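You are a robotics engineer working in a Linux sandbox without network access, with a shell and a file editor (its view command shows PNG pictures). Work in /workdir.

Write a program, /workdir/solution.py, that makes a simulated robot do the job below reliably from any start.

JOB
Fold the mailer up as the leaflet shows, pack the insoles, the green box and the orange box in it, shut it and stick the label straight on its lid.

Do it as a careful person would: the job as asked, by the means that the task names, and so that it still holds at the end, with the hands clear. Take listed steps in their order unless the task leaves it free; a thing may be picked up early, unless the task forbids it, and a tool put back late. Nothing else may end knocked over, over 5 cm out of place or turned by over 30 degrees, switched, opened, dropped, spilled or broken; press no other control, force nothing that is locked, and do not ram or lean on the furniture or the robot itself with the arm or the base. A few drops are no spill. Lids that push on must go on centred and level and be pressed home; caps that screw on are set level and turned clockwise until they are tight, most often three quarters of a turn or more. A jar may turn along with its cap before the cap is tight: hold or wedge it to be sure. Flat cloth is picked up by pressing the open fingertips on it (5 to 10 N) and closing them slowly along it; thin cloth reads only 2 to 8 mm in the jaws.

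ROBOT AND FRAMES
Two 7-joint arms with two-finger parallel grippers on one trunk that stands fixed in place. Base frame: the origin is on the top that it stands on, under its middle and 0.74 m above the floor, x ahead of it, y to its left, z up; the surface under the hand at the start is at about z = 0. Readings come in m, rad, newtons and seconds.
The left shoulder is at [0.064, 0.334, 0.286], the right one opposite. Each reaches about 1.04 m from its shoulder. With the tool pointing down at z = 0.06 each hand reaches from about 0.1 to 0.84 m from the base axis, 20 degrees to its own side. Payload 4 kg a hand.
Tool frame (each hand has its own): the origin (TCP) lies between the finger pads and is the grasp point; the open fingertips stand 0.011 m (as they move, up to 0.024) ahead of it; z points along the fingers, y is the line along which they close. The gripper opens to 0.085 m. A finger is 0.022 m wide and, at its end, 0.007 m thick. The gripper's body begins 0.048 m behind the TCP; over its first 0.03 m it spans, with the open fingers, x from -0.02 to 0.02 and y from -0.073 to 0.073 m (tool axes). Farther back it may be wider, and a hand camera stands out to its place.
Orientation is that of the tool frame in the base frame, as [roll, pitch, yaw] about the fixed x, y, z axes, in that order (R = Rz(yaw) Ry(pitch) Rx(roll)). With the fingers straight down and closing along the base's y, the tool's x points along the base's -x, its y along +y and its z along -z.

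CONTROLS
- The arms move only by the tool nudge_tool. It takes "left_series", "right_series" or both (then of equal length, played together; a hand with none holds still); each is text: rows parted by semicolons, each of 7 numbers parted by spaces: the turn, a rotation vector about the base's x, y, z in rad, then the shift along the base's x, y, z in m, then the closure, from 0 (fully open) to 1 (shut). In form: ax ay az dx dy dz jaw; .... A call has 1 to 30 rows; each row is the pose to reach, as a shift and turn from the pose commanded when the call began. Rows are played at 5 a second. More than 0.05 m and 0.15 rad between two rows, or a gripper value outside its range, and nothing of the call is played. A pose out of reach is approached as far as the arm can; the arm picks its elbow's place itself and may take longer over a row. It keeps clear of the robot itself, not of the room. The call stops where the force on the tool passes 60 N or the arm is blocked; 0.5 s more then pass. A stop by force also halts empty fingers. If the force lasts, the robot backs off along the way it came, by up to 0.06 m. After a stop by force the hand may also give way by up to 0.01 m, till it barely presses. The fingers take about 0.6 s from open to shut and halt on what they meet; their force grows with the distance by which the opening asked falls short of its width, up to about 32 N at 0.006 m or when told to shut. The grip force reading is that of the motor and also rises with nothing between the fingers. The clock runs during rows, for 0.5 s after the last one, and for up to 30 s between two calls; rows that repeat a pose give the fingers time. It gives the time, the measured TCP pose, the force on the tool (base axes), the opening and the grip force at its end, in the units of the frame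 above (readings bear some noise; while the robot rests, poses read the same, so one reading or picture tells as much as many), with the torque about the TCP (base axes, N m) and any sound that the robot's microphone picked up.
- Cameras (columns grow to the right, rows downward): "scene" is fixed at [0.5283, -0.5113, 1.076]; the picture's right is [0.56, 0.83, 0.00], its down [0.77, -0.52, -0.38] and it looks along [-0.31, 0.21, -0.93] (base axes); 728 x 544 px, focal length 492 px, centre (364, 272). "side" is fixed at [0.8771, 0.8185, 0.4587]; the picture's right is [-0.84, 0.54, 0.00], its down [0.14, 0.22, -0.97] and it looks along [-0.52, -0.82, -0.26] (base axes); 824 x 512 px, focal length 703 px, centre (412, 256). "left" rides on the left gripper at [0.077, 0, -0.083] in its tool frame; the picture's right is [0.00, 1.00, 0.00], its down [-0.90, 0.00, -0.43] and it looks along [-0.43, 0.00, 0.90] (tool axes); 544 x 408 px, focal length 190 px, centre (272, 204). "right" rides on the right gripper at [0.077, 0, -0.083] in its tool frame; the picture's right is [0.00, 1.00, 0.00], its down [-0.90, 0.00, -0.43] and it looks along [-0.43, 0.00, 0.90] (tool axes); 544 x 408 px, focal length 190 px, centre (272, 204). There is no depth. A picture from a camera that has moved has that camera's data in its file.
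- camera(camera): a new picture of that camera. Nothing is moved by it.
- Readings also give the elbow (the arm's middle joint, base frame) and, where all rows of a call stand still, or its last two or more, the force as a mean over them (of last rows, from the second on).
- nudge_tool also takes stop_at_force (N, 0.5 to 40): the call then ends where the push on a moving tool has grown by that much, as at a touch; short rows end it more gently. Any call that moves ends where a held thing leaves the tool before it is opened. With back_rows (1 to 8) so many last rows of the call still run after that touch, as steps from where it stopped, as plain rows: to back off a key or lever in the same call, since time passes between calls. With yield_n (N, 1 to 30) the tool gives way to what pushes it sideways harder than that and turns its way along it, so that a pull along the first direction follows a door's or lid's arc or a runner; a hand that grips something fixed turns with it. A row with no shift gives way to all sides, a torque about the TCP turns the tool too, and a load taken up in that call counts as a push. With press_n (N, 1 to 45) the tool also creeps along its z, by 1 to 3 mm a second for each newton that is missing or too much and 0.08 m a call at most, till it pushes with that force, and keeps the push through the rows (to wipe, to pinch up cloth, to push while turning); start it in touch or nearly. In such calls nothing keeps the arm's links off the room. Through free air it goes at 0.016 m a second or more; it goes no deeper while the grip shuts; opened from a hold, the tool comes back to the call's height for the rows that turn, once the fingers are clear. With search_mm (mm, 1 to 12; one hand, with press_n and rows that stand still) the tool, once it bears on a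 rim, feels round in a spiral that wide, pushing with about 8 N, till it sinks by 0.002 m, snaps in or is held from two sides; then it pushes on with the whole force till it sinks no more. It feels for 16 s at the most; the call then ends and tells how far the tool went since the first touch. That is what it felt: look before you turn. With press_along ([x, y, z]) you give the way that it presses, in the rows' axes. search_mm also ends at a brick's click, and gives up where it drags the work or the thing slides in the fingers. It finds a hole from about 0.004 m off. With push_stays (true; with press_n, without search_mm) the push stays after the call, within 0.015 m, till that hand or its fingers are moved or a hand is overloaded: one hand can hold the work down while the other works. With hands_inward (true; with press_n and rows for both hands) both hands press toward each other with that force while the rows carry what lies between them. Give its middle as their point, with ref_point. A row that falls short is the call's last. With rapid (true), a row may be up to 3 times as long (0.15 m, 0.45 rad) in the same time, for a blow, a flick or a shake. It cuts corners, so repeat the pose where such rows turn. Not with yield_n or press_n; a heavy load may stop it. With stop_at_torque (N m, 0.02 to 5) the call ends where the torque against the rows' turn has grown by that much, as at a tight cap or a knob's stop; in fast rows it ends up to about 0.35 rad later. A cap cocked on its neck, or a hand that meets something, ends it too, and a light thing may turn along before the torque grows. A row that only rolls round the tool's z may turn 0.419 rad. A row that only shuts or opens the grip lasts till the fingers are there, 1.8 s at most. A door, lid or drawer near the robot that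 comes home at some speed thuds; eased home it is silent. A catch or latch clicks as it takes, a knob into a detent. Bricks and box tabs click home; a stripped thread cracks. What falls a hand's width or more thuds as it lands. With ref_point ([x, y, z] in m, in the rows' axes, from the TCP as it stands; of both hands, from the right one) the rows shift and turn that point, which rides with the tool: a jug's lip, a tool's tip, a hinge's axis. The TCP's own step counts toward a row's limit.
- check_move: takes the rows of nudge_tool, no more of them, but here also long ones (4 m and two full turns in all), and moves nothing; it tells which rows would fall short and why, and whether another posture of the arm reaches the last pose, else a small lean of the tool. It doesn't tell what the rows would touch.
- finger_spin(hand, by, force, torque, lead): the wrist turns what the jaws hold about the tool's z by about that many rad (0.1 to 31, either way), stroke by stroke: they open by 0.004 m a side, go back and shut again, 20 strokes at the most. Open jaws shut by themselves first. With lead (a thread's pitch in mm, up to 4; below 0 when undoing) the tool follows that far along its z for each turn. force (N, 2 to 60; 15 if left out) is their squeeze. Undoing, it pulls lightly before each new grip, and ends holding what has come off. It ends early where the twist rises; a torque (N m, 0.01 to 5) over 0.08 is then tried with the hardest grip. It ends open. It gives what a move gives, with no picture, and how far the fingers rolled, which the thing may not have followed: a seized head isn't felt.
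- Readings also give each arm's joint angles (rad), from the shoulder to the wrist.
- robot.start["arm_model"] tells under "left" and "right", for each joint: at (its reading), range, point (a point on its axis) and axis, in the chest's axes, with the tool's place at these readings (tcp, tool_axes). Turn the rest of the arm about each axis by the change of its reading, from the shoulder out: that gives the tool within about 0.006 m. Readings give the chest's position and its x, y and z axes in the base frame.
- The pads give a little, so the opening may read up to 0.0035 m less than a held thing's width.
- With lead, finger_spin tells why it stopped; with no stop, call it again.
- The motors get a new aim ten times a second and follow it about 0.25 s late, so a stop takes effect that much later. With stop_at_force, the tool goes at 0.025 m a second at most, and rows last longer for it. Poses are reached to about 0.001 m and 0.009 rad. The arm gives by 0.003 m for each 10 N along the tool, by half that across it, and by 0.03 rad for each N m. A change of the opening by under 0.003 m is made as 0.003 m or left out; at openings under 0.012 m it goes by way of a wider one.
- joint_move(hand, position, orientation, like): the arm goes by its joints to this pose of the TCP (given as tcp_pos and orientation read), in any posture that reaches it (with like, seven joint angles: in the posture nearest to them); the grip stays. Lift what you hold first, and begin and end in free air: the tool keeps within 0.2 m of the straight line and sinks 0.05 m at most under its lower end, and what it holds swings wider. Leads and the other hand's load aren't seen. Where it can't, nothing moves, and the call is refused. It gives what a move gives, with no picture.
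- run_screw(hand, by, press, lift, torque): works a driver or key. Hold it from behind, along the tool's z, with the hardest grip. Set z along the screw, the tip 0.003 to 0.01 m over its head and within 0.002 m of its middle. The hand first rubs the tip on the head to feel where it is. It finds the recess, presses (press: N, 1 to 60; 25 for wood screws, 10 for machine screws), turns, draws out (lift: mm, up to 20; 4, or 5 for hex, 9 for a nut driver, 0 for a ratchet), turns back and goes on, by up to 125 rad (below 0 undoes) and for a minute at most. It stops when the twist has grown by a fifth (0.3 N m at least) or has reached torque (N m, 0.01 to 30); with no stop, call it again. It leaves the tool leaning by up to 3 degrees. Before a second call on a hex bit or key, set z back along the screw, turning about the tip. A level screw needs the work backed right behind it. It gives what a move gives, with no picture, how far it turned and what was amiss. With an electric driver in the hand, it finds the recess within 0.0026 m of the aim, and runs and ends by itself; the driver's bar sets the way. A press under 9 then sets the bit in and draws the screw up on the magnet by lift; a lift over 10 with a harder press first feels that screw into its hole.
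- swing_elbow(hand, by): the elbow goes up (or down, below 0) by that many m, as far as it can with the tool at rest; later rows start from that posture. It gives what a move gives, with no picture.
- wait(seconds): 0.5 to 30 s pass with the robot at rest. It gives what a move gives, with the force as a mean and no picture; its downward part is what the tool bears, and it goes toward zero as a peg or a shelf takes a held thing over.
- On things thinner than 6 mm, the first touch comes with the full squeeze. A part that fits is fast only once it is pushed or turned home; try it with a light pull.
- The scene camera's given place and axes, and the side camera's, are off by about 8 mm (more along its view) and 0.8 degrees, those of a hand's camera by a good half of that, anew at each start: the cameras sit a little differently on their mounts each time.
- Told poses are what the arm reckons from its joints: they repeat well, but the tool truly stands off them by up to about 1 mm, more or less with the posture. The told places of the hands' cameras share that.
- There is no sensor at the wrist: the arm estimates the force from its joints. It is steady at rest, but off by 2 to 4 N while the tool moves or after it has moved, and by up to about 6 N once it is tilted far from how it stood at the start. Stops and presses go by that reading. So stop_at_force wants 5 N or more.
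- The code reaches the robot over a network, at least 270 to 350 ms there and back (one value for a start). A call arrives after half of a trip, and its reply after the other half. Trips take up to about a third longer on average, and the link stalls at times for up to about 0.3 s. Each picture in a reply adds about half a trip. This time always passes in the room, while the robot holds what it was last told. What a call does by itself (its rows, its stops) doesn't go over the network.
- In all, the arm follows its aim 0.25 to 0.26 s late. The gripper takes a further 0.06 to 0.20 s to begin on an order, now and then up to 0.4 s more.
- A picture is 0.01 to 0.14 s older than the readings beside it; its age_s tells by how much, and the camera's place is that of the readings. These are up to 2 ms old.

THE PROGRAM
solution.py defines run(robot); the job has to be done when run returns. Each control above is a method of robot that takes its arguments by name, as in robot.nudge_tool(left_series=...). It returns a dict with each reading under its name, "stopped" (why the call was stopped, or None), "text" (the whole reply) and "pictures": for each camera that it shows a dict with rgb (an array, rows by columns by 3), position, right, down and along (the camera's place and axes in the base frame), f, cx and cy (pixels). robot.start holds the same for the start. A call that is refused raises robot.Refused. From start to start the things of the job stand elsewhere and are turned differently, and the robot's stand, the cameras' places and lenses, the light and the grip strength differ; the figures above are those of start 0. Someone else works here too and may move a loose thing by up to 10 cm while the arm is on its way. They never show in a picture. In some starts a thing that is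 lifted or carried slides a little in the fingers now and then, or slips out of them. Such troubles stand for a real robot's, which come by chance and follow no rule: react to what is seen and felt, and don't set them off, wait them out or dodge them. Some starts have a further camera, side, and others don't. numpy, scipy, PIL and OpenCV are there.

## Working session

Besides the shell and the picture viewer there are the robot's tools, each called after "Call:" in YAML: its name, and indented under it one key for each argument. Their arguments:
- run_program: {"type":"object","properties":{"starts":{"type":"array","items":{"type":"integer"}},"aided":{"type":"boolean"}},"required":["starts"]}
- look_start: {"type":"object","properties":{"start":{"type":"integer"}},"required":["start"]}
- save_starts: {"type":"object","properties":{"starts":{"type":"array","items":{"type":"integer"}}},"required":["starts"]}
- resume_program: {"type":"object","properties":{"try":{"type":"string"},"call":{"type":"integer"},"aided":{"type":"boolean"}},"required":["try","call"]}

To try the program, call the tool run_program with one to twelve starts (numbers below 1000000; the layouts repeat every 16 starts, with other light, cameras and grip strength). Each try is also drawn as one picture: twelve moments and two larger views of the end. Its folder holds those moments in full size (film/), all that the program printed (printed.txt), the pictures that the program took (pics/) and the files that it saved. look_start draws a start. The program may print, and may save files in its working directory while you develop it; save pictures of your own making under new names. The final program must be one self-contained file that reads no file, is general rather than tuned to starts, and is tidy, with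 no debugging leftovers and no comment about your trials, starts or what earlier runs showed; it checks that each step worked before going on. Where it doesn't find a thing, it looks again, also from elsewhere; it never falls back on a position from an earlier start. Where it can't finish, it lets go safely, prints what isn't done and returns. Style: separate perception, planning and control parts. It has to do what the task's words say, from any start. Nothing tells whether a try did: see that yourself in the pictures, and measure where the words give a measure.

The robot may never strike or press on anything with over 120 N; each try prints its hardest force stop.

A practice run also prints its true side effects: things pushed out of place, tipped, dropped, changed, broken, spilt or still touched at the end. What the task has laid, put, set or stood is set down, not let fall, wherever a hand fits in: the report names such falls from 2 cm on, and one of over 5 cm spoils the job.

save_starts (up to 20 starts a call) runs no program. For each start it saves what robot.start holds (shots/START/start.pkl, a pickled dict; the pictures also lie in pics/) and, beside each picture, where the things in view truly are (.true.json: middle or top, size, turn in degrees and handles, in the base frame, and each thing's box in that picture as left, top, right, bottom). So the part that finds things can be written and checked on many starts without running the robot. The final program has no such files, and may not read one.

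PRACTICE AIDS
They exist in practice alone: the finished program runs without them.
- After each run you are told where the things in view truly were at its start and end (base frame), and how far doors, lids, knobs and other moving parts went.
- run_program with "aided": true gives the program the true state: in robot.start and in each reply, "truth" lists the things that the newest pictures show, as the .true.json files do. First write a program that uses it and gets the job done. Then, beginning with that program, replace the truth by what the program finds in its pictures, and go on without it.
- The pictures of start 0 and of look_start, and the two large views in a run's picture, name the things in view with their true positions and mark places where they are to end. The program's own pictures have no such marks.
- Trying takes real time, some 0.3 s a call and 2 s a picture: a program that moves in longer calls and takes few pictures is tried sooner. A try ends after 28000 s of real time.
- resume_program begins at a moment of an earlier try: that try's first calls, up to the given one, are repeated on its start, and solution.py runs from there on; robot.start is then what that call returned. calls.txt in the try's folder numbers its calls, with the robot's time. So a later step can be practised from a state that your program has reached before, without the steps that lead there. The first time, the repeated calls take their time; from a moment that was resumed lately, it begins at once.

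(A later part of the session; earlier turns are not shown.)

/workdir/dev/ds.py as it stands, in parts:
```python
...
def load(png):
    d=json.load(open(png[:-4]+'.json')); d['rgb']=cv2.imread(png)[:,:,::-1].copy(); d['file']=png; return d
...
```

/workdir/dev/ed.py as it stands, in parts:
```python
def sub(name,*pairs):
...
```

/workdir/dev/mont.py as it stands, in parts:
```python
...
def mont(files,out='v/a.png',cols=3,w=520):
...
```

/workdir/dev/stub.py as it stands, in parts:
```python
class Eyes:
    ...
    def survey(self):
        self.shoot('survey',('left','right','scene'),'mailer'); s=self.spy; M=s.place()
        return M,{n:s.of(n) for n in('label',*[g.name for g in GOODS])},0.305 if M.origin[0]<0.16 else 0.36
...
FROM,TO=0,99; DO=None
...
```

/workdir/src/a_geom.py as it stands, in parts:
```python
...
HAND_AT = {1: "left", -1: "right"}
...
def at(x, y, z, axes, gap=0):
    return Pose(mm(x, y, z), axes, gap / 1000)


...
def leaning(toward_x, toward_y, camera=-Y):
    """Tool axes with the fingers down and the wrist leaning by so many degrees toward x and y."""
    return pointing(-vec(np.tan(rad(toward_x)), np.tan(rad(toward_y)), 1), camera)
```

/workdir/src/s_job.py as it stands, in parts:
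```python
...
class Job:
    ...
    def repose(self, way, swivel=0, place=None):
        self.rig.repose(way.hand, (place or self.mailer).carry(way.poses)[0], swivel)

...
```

```bash
cd /workdir && cat dev/b.py dev/lib2.py dev/stub.py dev/ds.py dev/ed.py dev/lg.py dev/mock.py
```

```text
import json,sys,glob,pickle,subprocess,os
os.chdir('/workdir'); out=''.join(open(f).read() for f in sorted(glob.glob('src/[a-y]_*.py')))+open('dev/model.py').read()
res='RESUME_N=0; RESUME=None\n'; tail=''; st='0'
for a in sys.argv[1:]:
    if a[0]=='@':
        r,n=a[1:].split(':'); d=glob.glob(f'runs/{r}*' if '_' not in r else f'runs/{r}')[0]; S={}; st=str(int(d.split('start')[1])%16)
        with open(d+'/states.pkl','rb') as f:
            try:
                while 1: k,v=pickle.load(f); S[k]=v
            except EOFError: pass
        res=f'RESUME_N={n}; RESUME={pickle.dumps(S[int(n)])!r}\n'
        L=[l for l in map(json.loads,open(d+'/log.jsonl')) if l['n']<=int(n) and 'left_width' in l][-1]
        res+='RESUME_J=%r\n'%{h:L[h+'_joint angles'] for h in('left','right')}
    elif '=' in a: tail+=a+'\n'
    elif a.isdigit(): st=a
    else: tail+=open(f'dev/{a}.py').read()
open('solution.py','w').write(out+res+open('dev/lib2.py').read()+tail)
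os.system(f'python3 dev/mock.py {st} 2>&1 | tail -40 | cut -c1-200; date')

import json, pickle, time, sys, traceback
np.set_printoptions(precision=4, suppress=True, linewidth=200)
PIV={'right inner wall':(161,0),'right wall top':(154,0),'right outer wall':(93,0),'left inner wall':(-161,0),'left wall top':(-154,0),'left outer wall':(-93,0),'front wall':(0,-49),'back wall':(0,49),'lid':(0,110),'tuck flap':(0,205),'right front ear':(90,-80),'right back ear':(90,80),'left front ear':(-90,-80),'left back ear':(-90,80)}
ABBR={'front wall':'F','back wall':'B','lid':'L','tuck flap':'K'}
for _s,_a in(('right','+'),('left','-')):
    ABBR.update({f'{_s} front ear':'Ef'+_a,f'{_s} back ear':'Eb'+_a,f'{_s} outer wall':'O'+_a,f'{_s} wall top':'T'+_a,f'{_s} inner wall':'I'+_a,f'{_s} lid wing':'W'+_a})
def freeze(v):
    if isinstance(v,Place): return ('#P',*v.origin[:2],v.yaw)
    if isinstance(v,Pose): return ('#O',v.tip,v.axes,v.gap)
    if isinstance(v,Block): return ('#B',*map(freeze,v))
    if isinstance(v,dict): return {k:freeze(x) for k,x in v.items()}
    return v
def thaw(v):
    if isinstance(v,tuple) and v and isinstance(v[0],str) and v[0][0]=='#': return {'#P':Place,'#O':Pose,'#B':Block}[v[0]](*map(thaw,v[1:]))
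    if isinstance(v,dict): return {k:thaw(x) for k,x in v.items()}
    return v
def where():
    fr=sys._getframe(2); N=[]; W=None; nm=None
    while fr and fr.f_code.co_name!='run':
        L=fr.f_locals
        if W is None: W=L.get('way') if isinstance(L.get('way'),Way) else (L['ways'][0] if isinstance(L.get('ways'),tuple) and L['ways'] else None)
        if W is not None and nm is None:
            for k,v in L.items():
                if isinstance(v,SimpleNamespace):
                    for a,b in vars(v).items():
                        if b is W: nm=(k+'.' if k!='plan' else '')+a
        if type(L.get('self')).__name__ in('Job','DevJob') and fr.f_code.co_name not in('stroke','travel','locate','<lambda>','pinch','repose','approach'): N.append(fr.f_code.co_name)
        fr=fr.f_back
    return (N[0] if N else '')+(':'+nm if nm else '')
class Spy:
    """wraps robot: keeps truth, logs"""
    def __init__(s,robot):
        s.r=robot; s.mock=type(robot).__name__=='Mock'; s.truth={}; s.Refused=robot.Refused; s.n=RESUME_N; s.fresh=set(); s.job=None; s.state=pickle.loads(RESUME) if RESUME else None; s.tag=''; s.npic=0
        st=dict(robot.start)
        if 'left_width' not in st: st.update(robot.wait(seconds=0.5)); s.n+=1
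        st.setdefault('arm_model',ARM_MODEL); s.start=st; s.note(st,'start')
    def note(s,rep,name):
        if 'left_width' in rep: s.last=rep
        T=rep.get('truth') or []
        if isinstance(T,dict): T=T.get('things',[])
        if T: s.fresh={t['name'] for t in T}
        for t in T: s.truth[t['name']]=t
        with open('log.jsonl','a') as f: f.write(json.dumps(dict({k:v for k,v in rep.items() if k not in('pictures','arm_model')},call=name,n=s.n,tag=s.tag),default=str)+'\n')
        if name!='start':
            if rep.get('stopped'): print('  STOP',s.n,s.tag,rep['stopped'][11:90])
            for line in rep.get('text','').split('\n'):
                if any(w in line.lower() for w in(' short','thud')): print('  TXT',s.n,s.tag,line[:200])
    def __getattr__(s,name):
        f=getattr(s.r,name)
        def call(**k):
            s.save()
            if name!='camera': s.tag=where()
            s.n+=1
            try: rep=f(**k)
            except s.Refused as e: print('  REFUSED',s.n,s.tag,str(e)[:200]); raise
            s.note(rep,name); s.npic+=name=='camera'
            return rep
        return call
    def attach(s,job):
        s.job=job; rig=job.rig
        if s.state:
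            S=thaw(s.state['job']); rig.aim=S['aim']; vars(job).update(S['job']); vars(job.room).update(S['room']); vars(job.eyes).update(S['eyes'])
            if s.mock:
                for h,a in rig.aim.items(): s.r.st.update({h+'_tcp_pos':list(a.tcp),h+'_orientation':list(Rotation.from_matrix(a.axes).as_euler('xyz')),h+'_width':a.gap,h+'_joint angles':RESUME_J[h]})
                s.r.st['truth']=list(s.state['truth'].values()); s.truth={}; s.fresh=set()
            s.truth={**s.state['truth'],**s.truth}
    def save(s):
        j=s.job
        if j and not s.mock:
            own=lambda o:{k:v for k,v in vars(o).items() if k not in('rig','room','eyes','arms','robot','spy')}
            with open('states.pkl','ab') as f: pickle.dump((s.n,dict(truth=s.truth,job=freeze(dict(aim=j.rig.aim,job=own(j),room=own(j.room),eyes=own(j.eyes))))),f)
    def place(s):
        m=s.truth['mailer']; A=[(0,0)];B=[m['centre'][:2]]
        for n,p in PIV.items():
            t=s.truth.get('mailer '+n)
            if t and t['name'] in s.fresh and abs(t['pivot'][2]-0.002)<0.004: A.append(vec(*p)/1000);B.append(t['pivot'][:2])
        if len(A)<4: return Place(*m['centre'][:2],rad(m['yaw']))
        A=np.array(A,float)@[1,1j];B=np.array(B)@[1,1j]
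        a=np.angle(((B-B.mean())*np.conj(A-A.mean())).sum()); c=B.mean()-A.mean()*np.exp(1j*a)
        return Place(c.real,c.imag,a)
    def of(s,name): t=s.truth[name]; return Place(*t['centre'][:2],rad(t['yaw']))
    def see(s,name):
        for cam in('side','scene'):
            if name in s.fresh and (name!='mailer' or sum(n.startswith('mailer') for n in s.fresh)>9): break
            try: s.camera(camera=cam)
            except s.Refused: pass
    def brief(s):
        m=s.truth.get('mailer')
        return f"[{s.n}] t{s.last['t']:.0f} "+("M(%.0f,%.0f,%.0f) "%(*np.array(m['centre'][:2])*1000,m['yaw'])+' '.join(f"{a}{s.truth['mailer '+n]['now']:.0f}" for n,a in ABBR.items() if abs(s.truth.get('mailer '+n,{}).get('now',0))>2) if m else '')
class Eyes:
    def __init__(self,rig): self.rig=rig; self.spy=rig.robot
    def shoot(self,kind,cams,name,**extra):
        s=self.spy; pics={}
        for c in cams: pics[c]=s.npic; self.rig.picture(c)
        s.see(name)
        if not s.mock:
            with open('looks.pkl','ab') as f: pickle.dump(dict(kind=kind,n=s.n,tag=s.tag,pics=pics,truth=s.truth,fresh=s.fresh,place=freeze(s.place()),hands=freeze({h:self.rig.pose(h) for h in HANDS}),joints={h:self.rig.read(h,'joint angles') for h in HANDS},**freeze(extra)),f)
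    def survey(self):
        self.shoot('survey',('left','right','scene'),'mailer'); s=self.spy; M=s.place()
        return M,{n:s.of(n) for n in('label',*[g.name for g in GOODS])},0.305 if M.origin[0]<0.16 else 0.36
    def track_mailer(self,hands,place,folds):
        self.shoot('mailer',hands,'mailer',prior=place,folds=folds); return place if self.spy.mock else self.spy.place()
    def track_goods(self,hand,goods,place):
        self.shoot(goods.name,[hand],goods.name,prior=place); return self.spy.of(goods.name)
    def track_label(self,hand,place):
        self.shoot('label',[hand],'label',prior=place); return self.spy.of('label')
FROM,TO=0,99; DO=None
def run(robot):
    s=Spy(robot); j=Job(s); s.attach(j)
    try:
        if DO: exec(DO)
        for k,(name,step) in list(enumerate(j.steps()))[FROM:TO+1]:
            step(); print(f'{k}:{s.n}',end=' ')
    except (Trouble,s.Refused) as e: print('TROUBLE',s.tag,e,file=sys.stderr if s.mock else sys.stdout)
    s.save(); print(s.brief())
"""dataset of looks"""
import pickle,glob,json,cv2,numpy as np,os
def code(parts='a-j'):
    G={}; exec(compile(''.join(open(f).read() for f in sorted(glob.glob(f'/workdir/src/[{parts}]_*.py'))),'SRC','exec'),G); return G
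def load(png):
    d=json.load(open(png[:-4]+'.json')); d['rgb']=cv2.imread(png)[:,:,::-1].copy(); d['file']=png; return d
def looks(run):
    d=glob.glob('/workdir/runs/'+run.replace('_','_start'))[0] if '/' not in run else run; P=[p for p in sorted(glob.glob(d+'/pics/*.png')) if '/000_' not in p]; L=[]
    with open(d+'/looks.pkl','rb') as f:
        try:
            while 1: l=pickle.load(f); l['files']={c:P[k] for c,k in l['pics'].items()}; l['dir']=d; L.append(l)
        except EOFError: pass
    return L
RUNS=[d for d in sorted(glob.glob('/workdir/runs/05[568]_*')) if os.path.exists(d+'/looks.pkl')]
if __name__=='__main__':
    import sys; from mont import mont
    L=looks(sys.argv[1]); F=[]
    for a in sys.argv[4:]:
        k=int(a.rstrip('lrs')); F+=[f for c,f in L[k]['files'].items() if a[-1].isdigit() or c[0]==a[-1]]
    mont(F,cols=int(sys.argv[2]),w=int(sys.argv[3]))
TN={'front':'front wall','back':'back wall','lid':'lid','tuck':'tuck flap'}
for s,a in((1,'right '),(-1,'left ')): TN.update({('front ear',s):a+'front ear',('back ear',s):a+'back ear',('wing',s):a+'lid wing',('outer',s):a+'outer wall',('top',s):a+'wall top',('inner',s):a+'inner wall'})
def tvals(G,l): return np.array([*l['place'][1:],*[l['truth'].get('mailer '+TN[n],{}).get('now',0) for n in list(G['PANELS'])[1:]]])
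_a=np.arcsin(.43); NOM=(np.array([.077,0,-.083]),np.array([[0,1,0],[-np.cos(_a),0,-.43],[-.43,0,np.cos(_a)]]).T)
def mkview(G,l,h,m=np.zeros(6)):
    P={k:G['Pose'](*v[1:]) for k,v in l['hands'].items()}; t=P[h]
    balls=np.vstack([G['hand_balls'](p)[:9 if k==h else 99] for k,p in P.items()])
    v=G['View'](load(l['files'][h]),t.tcp+t.axes@(NOM[0]+m[:3]),t.axes@G['turn_by'](m[3:])@NOM[1],balls); v.tool=t; return v
def draw(view,P,z=2,cols=None,gamma=.7):
    im=cv2.resize(np.uint8(255*(view.rgb[...,::-1]/255)**gamma),None,fx=z,fy=z,interpolation=cv2.INTER_CUBIC)
    m=P[:,:2].mean(1); up=P[:,3]-m; up*=np.sign((up*(view.position-m)).sum(1,keepdims=True))
    for k,(a,b) in enumerate((view.project(P[:,:2]+up[:,None])+.5)*z-.5):
        cv2.line(im,tuple(np.int32((a*.7+b*.3)*8)),tuple(np.int32((a*.3+b*.7)*8)),(255,255,0) if cols is None else cols[k],1,cv2.LINE_AA,3)
    return im
def grid(ims,c,out='/workdir/v/a.png'):
    ims=list(ims)+[ims[0]*0]*(-len(ims)%c); cv2.imwrite(out,np.vstack([np.hstack(ims[k:k+c]) for k in range(0,len(ims),c)]))
AB={'front':'F','back':'B','lid':'L','tuck':'K'}
for s,a in((1,'+'),(-1,'-')): AB.update({(n,s):b+a for n,b in(('front ear','Ef'),('back ear','Eb'),('wing','W'),('outer','O'),('top','T'),('inner','I'))})
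def key(l): f=l.get('folds',{}); return f"{len(f):02d}{'c' if f.get('front')==90 else ''} {l['tag']} "+''.join(c[0] for c in l['files'])
def sub(name,*pairs):
    import glob
    p=name if '/' in name else glob.glob(f'/workdir/src/{name}_*.py')[0]; s=open(p).read()
    for a,b in zip(pairs[::2],pairs[1::2]):
        if '...<' in a:
            a0,a1=a.split('...<'); i=s.index(a0); j=s.index(a1,i+len(a0)) if a1 else len(s); s=s[:i]+b+s[j:]
        else:
            assert a in s,('missing',a); s=s.replace(a,b)
    open(p,'w').write(s)
"""lg.py RUN lo-hi [keys]: per call tag, changes of truth and forces (mailer frame)"""
import sys,json,glob,numpy as np
ABBR={'front wall':'F','back wall':'B','lid':'L','tuck flap':'K'}
for _s,_a in(('right','+'),('left','-')):
    ABBR.update({f'{_s} front ear':'Ef'+_a,f'{_s} back ear':'Eb'+_a,f'{_s} outer wall':'O'+_a,f'{_s} wall top':'T'+_a,f'{_s} inner wall':'I'+_a,f'{_s} lid wing':'W'+_a})
keys=sys.argv[3:]
for d in sorted(glob.glob('/workdir/runs/'+sys.argv[1].replace('_','_start') + ('' if '_' in sys.argv[1] else '*'))):
  print('##',d.split('/')[-1]); T={}; shown={}; rng=sys.argv[2]
  for l in map(json.loads,open(d+'/log.jsonl')):
    tr=l.get('truth') or []; tr=tr.get('things',[]) if isinstance(tr,dict) else tr
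    for t in tr: T[t['name']]=t
    if rng[0].isdigit():
        lo,hi=map(int,rng.split('-'))
        if not lo<=l['n']<=hi: continue
    elif not any(r in l['tag'] for r in rng.split(',')): continue
    m=T.get('mailer',dict(centre=[0,0,0],yaw=90,tilt=0)); out=[]; a=np.radians(m['yaw']); R=np.array([[np.cos(a),-np.sin(a),0],[np.sin(a),np.cos(a),0],[0,0,1]])
    def ch(k,v,tol,fmt='%.0f',default=1e9):
        v=np.atleast_1d(np.array(v,float))
        if (not keys and k not in('lj','rj','lp','rp','ins','gre','ora','lab') or k in keys) and np.abs(v-shown.get(k,default)).max()>tol: shown[k]=v; out.append(k+'='+','.join(fmt%x for x in v))
    ch('M',[*np.array(m['centre'])*1e3,m['yaw'],m['tilt']],1.5)
    for n,k in ABBR.items():
        if 'mailer '+n in T: ch(k,T['mailer '+n]['now'],2,default=0)
    for n in('insoles','green box','orange box','label'):
        if n in T: t=T[n]; ch(n[:3],[*np.array(t['centre'])*1e3,t['yaw'],t['tilt'],*np.array(t.get('foot_top_z',[]))*1e3],1.5)
    if 'left_force' in l:
        for h in('left','right'):
            ch(h[0],np.array(l[h+'_force'])@R,3,default=0); ch(h[0]+'w',l[h+'_width']*1e3,0.6,'%.1f') if l[h+'_width']<.07 else 0; ch(h[0]+'j',l[h+'_joint angles'],.05,'%.2f'); ch(h[0]+'p',np.array(l[h+'_tcp_pos'])*1e3,1)
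    if out: print(l['n'],l['tag'].split(':')[-1] if l['call']!='camera' else 'cam',' '.join(out))
"""kinematic mock: only catches python errors and row-limit errors"""
import sys,pickle,runpy,io,contextlib,os,numpy as np
from scipy.spatial.transform import Rotation as R
from scipy.spatial.distance import cdist
NT=27
def cloud(p,q,j):
    h=(1-j)*.0425; tip=np.sqrt(.0575**2-(h-.0057)**2)-.0332; P=[]
    for d,x,y in((0,.011,h+.008),(.007,.011,h+.0127),(.02,.011,h+.018),(.038,.0195,h+.026),(.05,.0195,h+.0315),(.07,.0195,max(.048,h+.03)),(.088,.0195,.062+h*.2)):
        P+=[(a*x,b*y,tip-d) for a in(-1,0,1) for b in(-1,0,1)]
    for z in np.arange(-.05,-.33,-.02): P+=[((.0375 if z>-.12 else .044)*np.cos(a),(.0375 if z>-.12 else .044)*np.sin(a),z) for a in np.arange(12)*np.pi/6]
    P+=[(x,y,z) for x in(-.054,.06,.08,.10) for y in(-.02,0,.02) for z in(-.085,-.105,-.125)]+[(x,y,z) for x in(.06,.09) for y in(-.045,-.02,0,.02,.045) for z in(-.15,-.17)]
    return q.apply(P)+p

def turn(axis,a): return R.from_rotvec(axis*a).as_matrix()
class Kin:
    def __init__(self,model,chest):
        self.limits=np.array(model["range"]); self.zero=np.array(model["at"]); self.points=np.array(model["point"])+chest
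        self.axes=np.array([a/np.linalg.norm(a) for a in np.array(model["axis"])]); self.tcp=np.array(model["tcp"])+chest; self.tool=R.from_matrix(np.array(model["tool_axes"]).T).as_matrix()
    def forward(self,joints):
        axes,shift,points,directions=np.eye(3),np.zeros(3),[],[]
        for point,axis,angle in zip(self.points,self.axes,joints-self.zero):
            points.append(axes@point+shift); directions.append(axes@axis); axes=axes@G['turn'](axis,angle); shift=points[-1]-axes@point
        return axes@self.tcp+shift,axes@self.tool,np.array(points),np.array(directions)
    def follow(self,joints,pose):
        for _ in range(2):
            tcp,tool,points,axes=self.forward(joints); J=np.vstack([np.cross(axes,tcp-points).T,axes.T])
            joints=joints+J.T@np.linalg.solve(J@J.T+1e-4*np.eye(6),np.concatenate([pose.tcp-tcp,G['turn_between'](tool,pose.axes)]))
        return joints
class Mock:
    class Refused(Exception): pass
    def __init__(s,n):
        import json
        s.start=pickle.load(open(f'/workdir/shots/{n}/start.pkl','rb')); T={}
        for c in('scene','side','left','right'):
            for t in json.load(open(f'/workdir/shots/{n}/pics/000_{c}.true.json'))['things']: T[t['name']]=t
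        for k,y in(('insoles',-.5),('green box',-.58),('orange box',-.66)): T.setdefault(k,dict(name=k,centre=[.2,y,0],yaw=0))
        s.start['truth']=list(T.values()); s.st=dict(s.start,text='',stopped=None); s.A=G['Rig'](s).arms; s.arms={h:Kin(s.start['arm_model'][h],np.array(s.start['chest position'])) for h in s.A}
    def who(s):
        return G['where']()
        f=sys._getframe(3); N=[]
        while f and f.f_code.co_name!='run':
            if f.f_code.co_name not in('play','move','stroke','travel','<module>'): N.append(f'{f.f_code.co_name}:{f.f_lineno}')
            f=f.f_back
        return N[:2]
    def nudge_tool(s,**k):
        C={h:[cloud(s.st[h+'_tcp_pos'],R.from_euler('xyz',s.st[h+'_orientation']),1-s.st[h+'_width']/.085)]*30 for h in('left','right')}
        for h in('left','right'):
            if h+'_series' in k:
                rows=np.array([[float(v) for v in r.split()] for r in k[h+'_series'].split(';')]); assert len(rows)<=30
                a=np.vstack([np.zeros(7),rows]); m=3 if k.get('rapid') else 1
                assert np.linalg.norm(np.diff(a[:,3:6],axis=0),axis=1).max()<=0.05*m
                assert (R.from_rotvec(a[1:,:3])*R.from_rotvec(a[:-1,:3]).inv()).magnitude().max()<=0.15*m
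                P=s.st[h+'_tcp_pos']+rows[:,3:6]; Q=R.from_rotvec(rows[:,:3])*R.from_euler('xyz',s.st[h+'_orientation'])
                d=np.linalg.norm(P-0.3095*Q.apply([0,0,1])-[0.06,0.33 if h=='left' else -0.33,0.286],axis=1)
                if d.min()<0.243 or d.max()>0.72: print('REACH',h,s.who(),d.min().round(3),d.max().round(3),file=sys.stderr)
                J=np.array(s.st[h+'_joint angles']); JJ=[]
                p0,q0=np.array(s.st[h+'_tcp_pos']),R.from_euler('xyz',s.st[h+'_orientation'])
                for p,q in zip(P,Q):
                    for u in(.5,1): J=s.arms[h].follow(J,G['Pose'].from_tcp(p0+u*(p-p0),(R.from_rotvec(u*(q*q0.inv()).as_rotvec())*q0).as_matrix(),0))
                    p0,q0=p,q; JJ.append(J)
                JJ=np.array(JJ); s.st[h+'_joint angles']=list(J); m=np.minimum(JJ-s.arms[h].limits[:,0],s.arms[h].limits[:,1]-JJ).min(0)
                if m.min()<0.02: print('JOINT',h,s.who(),'j',m.argmin()+1,m.min().round(2),'j6',abs(JJ[:,5]).min().round(2),file=sys.stderr)
                if os.environ.get('JV')==h: print(s.who(),J.round(2),file=sys.stderr)
                C[h]=[cloud(p,q,j) for p,q,j in zip(P,Q,rows[:,6])]
                s.st[h+'_tcp_pos']=list(s.st[h+'_tcp_pos']+rows[-1,3:6]); s.st[h+'_width']=0.085*(1-rows[-1,6])
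                s.st[h+'_orientation']=list((R.from_rotvec(rows[-1,:3])*R.from_euler('xyz',s.st[h+'_orientation'])).as_euler('xyz'))
        d=min(cdist(a,b).min() for a,b in zip(*C.values())); z=min(a[:,2].min() for c in C.values() for a in [x[NT:] for x in c])
        if d<0.012 or z<-0.002: print('CLOSE',s.who(),d.round(3),z.round(3),file=sys.stderr)
        s.st['t']+=len(rows)*0.2+0.85; w=s.who(); out=dict(s.st,text='click' if 'rock_in' in w else '')
        for h in('left','right'):
            if h+'_series' in k:
                if w.startswith('hold') or 'crease' in w: out[h+'_force']=[0,0,32]
                if w.endswith(':lift'): out[h+'_force']=[0,0,12]
                if s.st[h+'_width']<1e-4: out[h+'_width']=.01 if 'wall.grip' in w or 'rock' in w else 0.0005 if 'peel' in w else .003 if w.endswith('grip') else .05 if w.startswith(('pack','take')) else 0
                P=s.arms[h].forward(np.array(s.st[h+'_joint angles']))[2]; d=np.linalg.norm(np.linspace(P[3],P[5],20)[:,:2],axis=1).min()
                if d<0.075: print('POLE',h,w,d.round(3),file=sys.stderr)
        return out
    def joint_move(s,hand,position,orientation,like=None):
        s.st[hand+'_tcp_pos']=position; s.st[hand+'_orientation']=orientation; s.st[hand+'_joint angles']=like; s.st['t']+=4; return dict(s.st)
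    def swing_elbow(s,hand,by):
        J=s.A[hand].posture(G['Pose'].from_tcp(np.array(s.st[hand+'_tcp_pos']),R.from_euler('xyz',s.st[hand+'_orientation']).as_matrix(),0),0)
        if s.st[hand+'_joint angles'][5]<0: print('FLIPPED',hand,file=sys.stderr)
        s.st[hand+'_joint angles']=list(J); s.st['t']+=3; return dict(s.st)
    def wait(s,seconds): s.st['t']+=seconds; return dict(s.st)
    def __getattr__(s,n): return lambda **k: dict(s.st)
os.chdir('/tmp'); G=runpy.run_path('/workdir/solution.py'); m=Mock(int(sys.argv[1]) if len(sys.argv)>1 else 0)
with contextlib.redirect_stdout(io.StringIO()): G['run'](m)
print('mock ok, t',round(m.st['t']))
```

```bash
cd /workdir && cat dev/mont.py && python3 - <<'E'
import pickle,json
for n in range(16):
    s=pickle.load(open(f'shots/{n}/start.pkl','rb'))
    print(n,s['left_tcp_pos'],s['right_tcp_pos'],list(s['pictures']),[round(x,2) for x in s['pictures']['scene']['position']])
import sys; sys.path.insert(0,'dev')
from mont import mont
mont([f'shots/{n}/pics/000_scene.png' for n in (0,1,2,4,5,8)],cols=3,w=660)
E
```

```text
import sys,cv2,numpy as np
def mont(files,out='v/a.png',cols=3,w=520):
    ims=[]
    for f in files:
        crop=None
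        if '@' in f: f,c=f.split('@'); crop=[int(x) for x in c.split(',')]
        im=cv2.imread(f)
        if crop: im=im[crop[1]:crop[3],crop[0]:crop[2]]
        im=cv2.resize(im,(w,int(im.shape[0]*w/im.shape[1])),interpolation=cv2.INTER_CUBIC if w>im.shape[1] else cv2.INTER_AREA)
        cv2.putText(im,f.split('/')[-1][:-4],(3,14),0,0.5,(0,255,255)); ims.append(im)
    h=max(i.shape[0] for i in ims); rows=-(-len(ims)//cols); W=np.zeros((rows*h,min(cols,len(ims))*w,3),np.uint8)
    for k,i in enumerate(ims): W[k//cols*h:k//cols*h+i.shape[0],k%cols*w:k%cols*w+w]=i
    cv2.imwrite(out,W)
if __name__=='__main__': mont(sys.argv[3:],cols=int(sys.argv[1]),w=int(sys.argv[2]))
0 [0.3764, -0.0009, 0.2486] [0.0701, -0.8052, 0.2598] ['scene', 'right', 'left', 'side'] [np.float64(0.53), np.float64(-0.51), np.float64(1.08)]
1 [0.5375, -0.0785, 0.2889] [0.062, -0.6759, 0.3152] ['scene', 'right', 'left', 'side'] [np.float64(0.53), np.float64(-0.27), np.float64(1.05)]
2 [0.5373, -0.0794, 0.3034] [0.209, -0.7817, 0.2859] ['scene', 'right', 'left', 'side'] [np.float64(0.54), np.float64(-0.33), np.float64(1.06)]
3 [0.4525, -0.081, 0.3099] [0.2057, -0.7811, 0.2648] ['scene', 'right', 'left', 'side'] [np.float64(0.44), np.float64(-0.53), np.float64(1.08)]
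4 [0.5428, -0.03, 0.3225] [0.0705, -0.8052, 0.2495] ['scene', 'right', 'left', 'side'] [np.float64(0.66), np.float64(-0.41), np.float64(1.44)]
5 [0.3752, -0.0292, 0.2743] [0.415, -0.5231, 0.2737] ['scene', 'right', 'left', 'side'] [np.float64(-0.05), np.float64(-0.24), np.float64(1.46)]
6 [0.3756, -0.026, 0.2461] [0.4585, -0.5967, 0.2406] ['scene', 'right', 'left', 'side'] [np.float64(0.3), np.float64(0.12), np.float64(1.43)]
7 [0.5434, -0.0132, 0.3023] [0.0619, -0.6763, 0.3466] ['scene', 'right', 'left', 'side'] [np.float64(0.45), np.float64(-0.53), np.float64(1.07)]
8 [0.0647, 0.8015, 0.2892] [0.3702, 0.067, 0.3105] ['scene', 'right', 'left', 'side'] [np.float64(0.19), np.float64(0.08), np.float64(1.46)]
9 [0.5346, -0.0974, 0.2376] [0.0702, -0.8057, 0.2793] ['scene', 'right', 'left', 'side'] [np.float64(0.41), np.float64(-0.35), np.float64(1.12)]
10 [0.5361, -0.0866, 0.2937] [0.419, -0.5774, 0.338] ['scene', 'right', 'left', 'side'] [np.float64(0.54), np.float64(-0.08), np.float64(1.04)]
11 [0.5413, -0.0494, 0.3223] [0.0649, -0.8015, 0.259] ['scene', 'right', 'left', 'side'] [np.float64(0.61), np.float64(0.08), np.float64(1.4)]
12 [0.452, -0.082, 0.3435] [0.1684, -0.6625, 0.3403] ['scene', 'right', 'left', 'side'] [np.float64(0.24), np.float64(-0.28), np.float64(1.13)]
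13 [0.5427, -0.0227, 0.3249] [0.0616, -0.676, 0.3308] ['scene', 'right', 'left', 'side'] [np.float64(0.16), np.float64(-0.23), np.float64(1.13)]
14 [0.3762, -0.0029, 0.263] [0.0686, -0.6801, 0.3361] ['scene', 'right', 'left', 'side'] [np.float64(0.34), np.float64(-0.2), np.float64(1.08)]
15 [0.542, -0.0413, 0.339] [0.0616, -0.6772, 0.3173] ['scene', 'right', 'left', 'side'] [np.float64(0.47), np.float64(-0.24), np.float64(1.44)]
```

View /workdir/v/a.png

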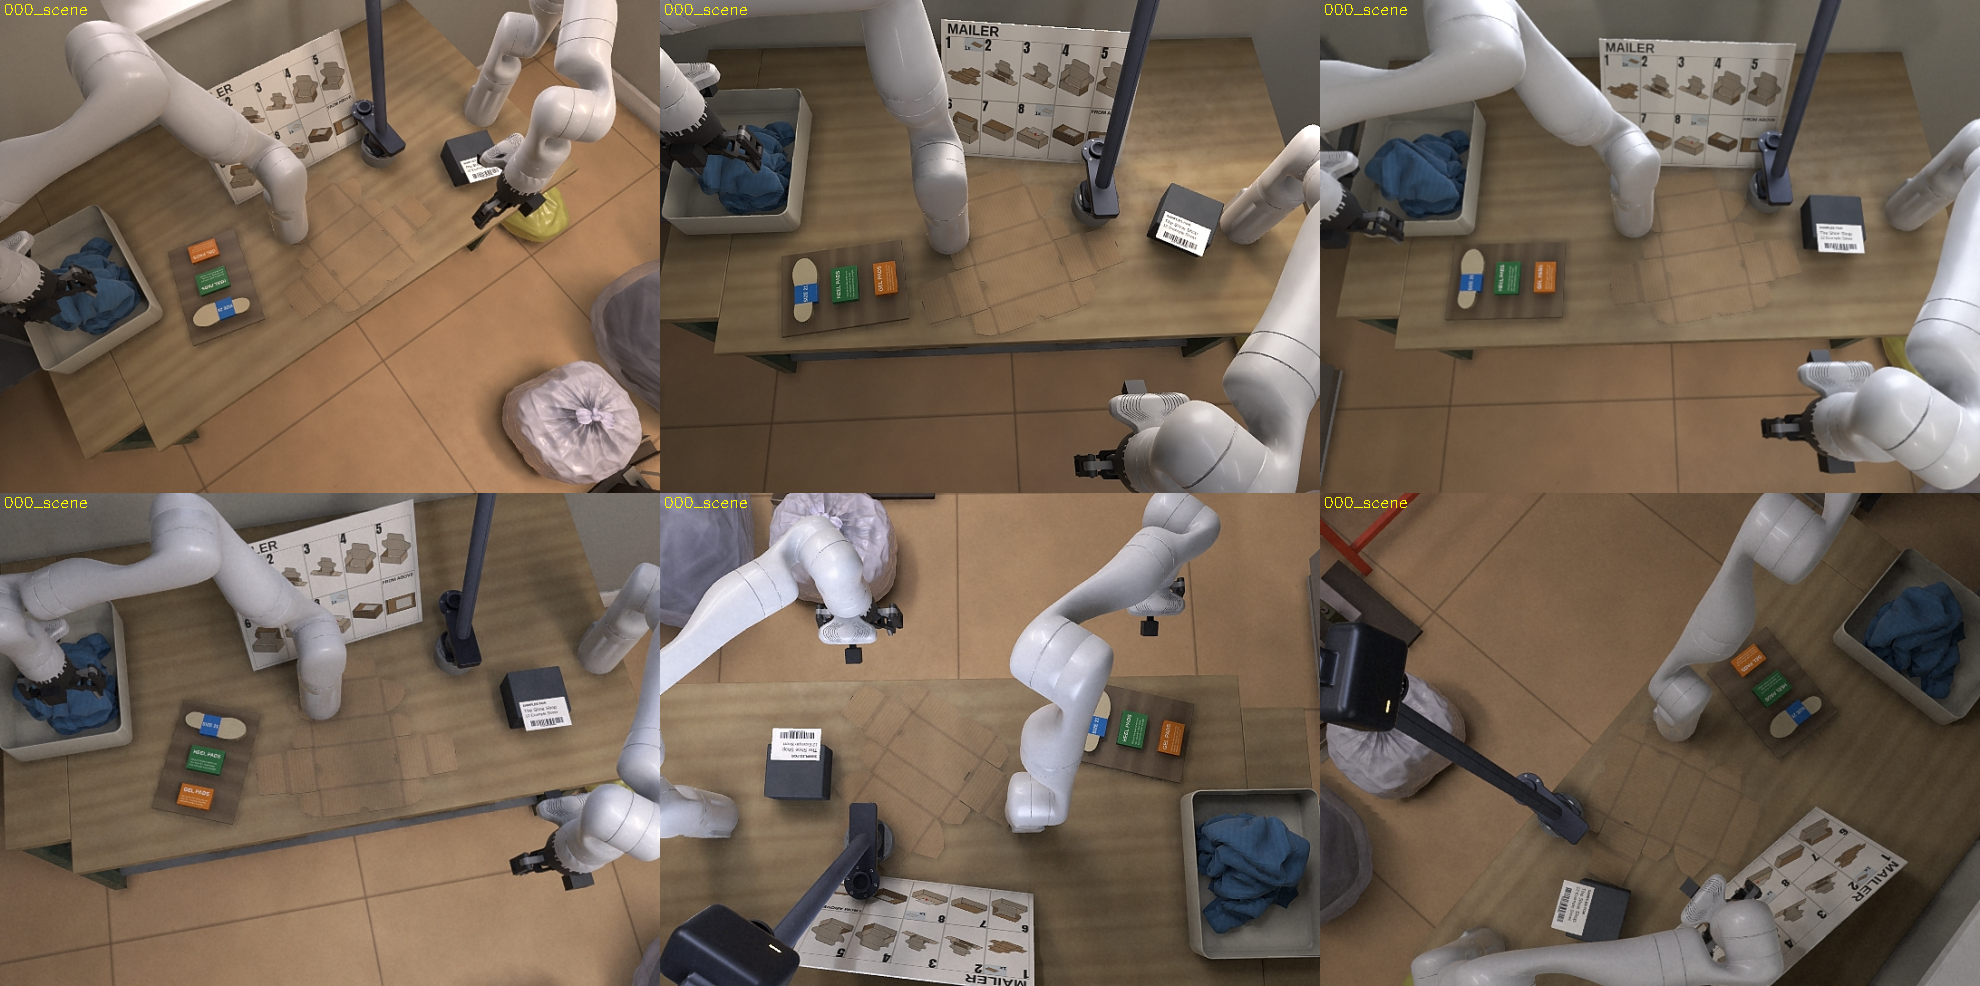

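```bash
cd /workdir && PYTHONPATH=dev python3 - <<'E'
from ed import sub
sub('s','leaning(10, 0, X), 85), "right": at(350, -480, 290, leaning(10, 0, X), 85)}','leaning(20, 0, X), 85), "right": at(350, -480, 300, leaning(20, 0, X), 85)}','at(340, -20, 290','at(330, -20, 300')
E
cat > dev/sv.py <<'E'
def sv(j):
    r=j.rig
    first=1 if abs(r.aim['left'].tip[1])<abs(r.aim['right'].tip[1]) else -1
    for side in (first,-first):
        r.repose(HAND_AT[-side],at(330,-side*480,300,leaning(20,0,X),85))
        r.repose(HAND_AT[side],at(330,-side*20,300,leaning(20,0,X),85))
        j.eyes.survey()
DO="sv(j)"; TO=-1
E
python3 dev/b.py stub sv 8; python3 dev/b.py stub sv; cat dev/stub.py | cut -c1-200 | head -30
```

```text
mock ok, t 16
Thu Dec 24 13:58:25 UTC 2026
mock ok, t 16
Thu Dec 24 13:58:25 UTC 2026
class Eyes:
    def __init__(self,rig): self.rig=rig; self.spy=rig.robot
    def shoot(self,kind,cams,name,**extra):
        s=self.spy; pics={}
        for c in cams: pics[c]=s.npic; self.rig.picture(c)
        s.see(name)
        if not s.mock:
            with open('looks.pkl','ab') as f: pickle.dump(dict(kind=kind,n=s.n,tag=s.tag,pics=pics,truth=s.truth,fresh=s.fresh,place=freeze(s.place()),hands=freeze({h:self.rig.pose(h) for h in HANDS})
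    def survey(self):
        self.shoot('survey',('left','right','scene'),'mailer'); s=self.spy; M=s.place()
        return M,{n:s.of(n) for n in('label',*[g.name for g in GOODS])},0.305 if M.origin[0]<0.16 else 0.36
    def track_mailer(self,hands,place,folds):
        self.shoot('mailer',hands,'mailer',prior=place,folds=folds); return place if self.spy.mock else self.spy.place()
    def track_goods(self,hand,goods,place):
        self.shoot(goods.name,[hand],goods.name,prior=place); return self.spy.of(goods.name)
    def track_label(self,hand,place):
        self.shoot('label',[hand],'label',prior=place); return self.spy.of('label')
FROM,TO=0,99; DO=None
def run(robot):
    s=Spy(robot); j=Job(s); s.attach(j)
    try:
        if DO: exec(DO)
        for k,(name,step) in list(enumerate(j.steps()))[FROM:TO+1]:
            step(); print(f'{k}:{s.n}',end=' ')
    except (Trouble,s.Refused) as e: print('TROUBLE',s.tag,e,file=sys.stderr if s.mock else sys.stdout)
    s.save(); print(s.brief())
```

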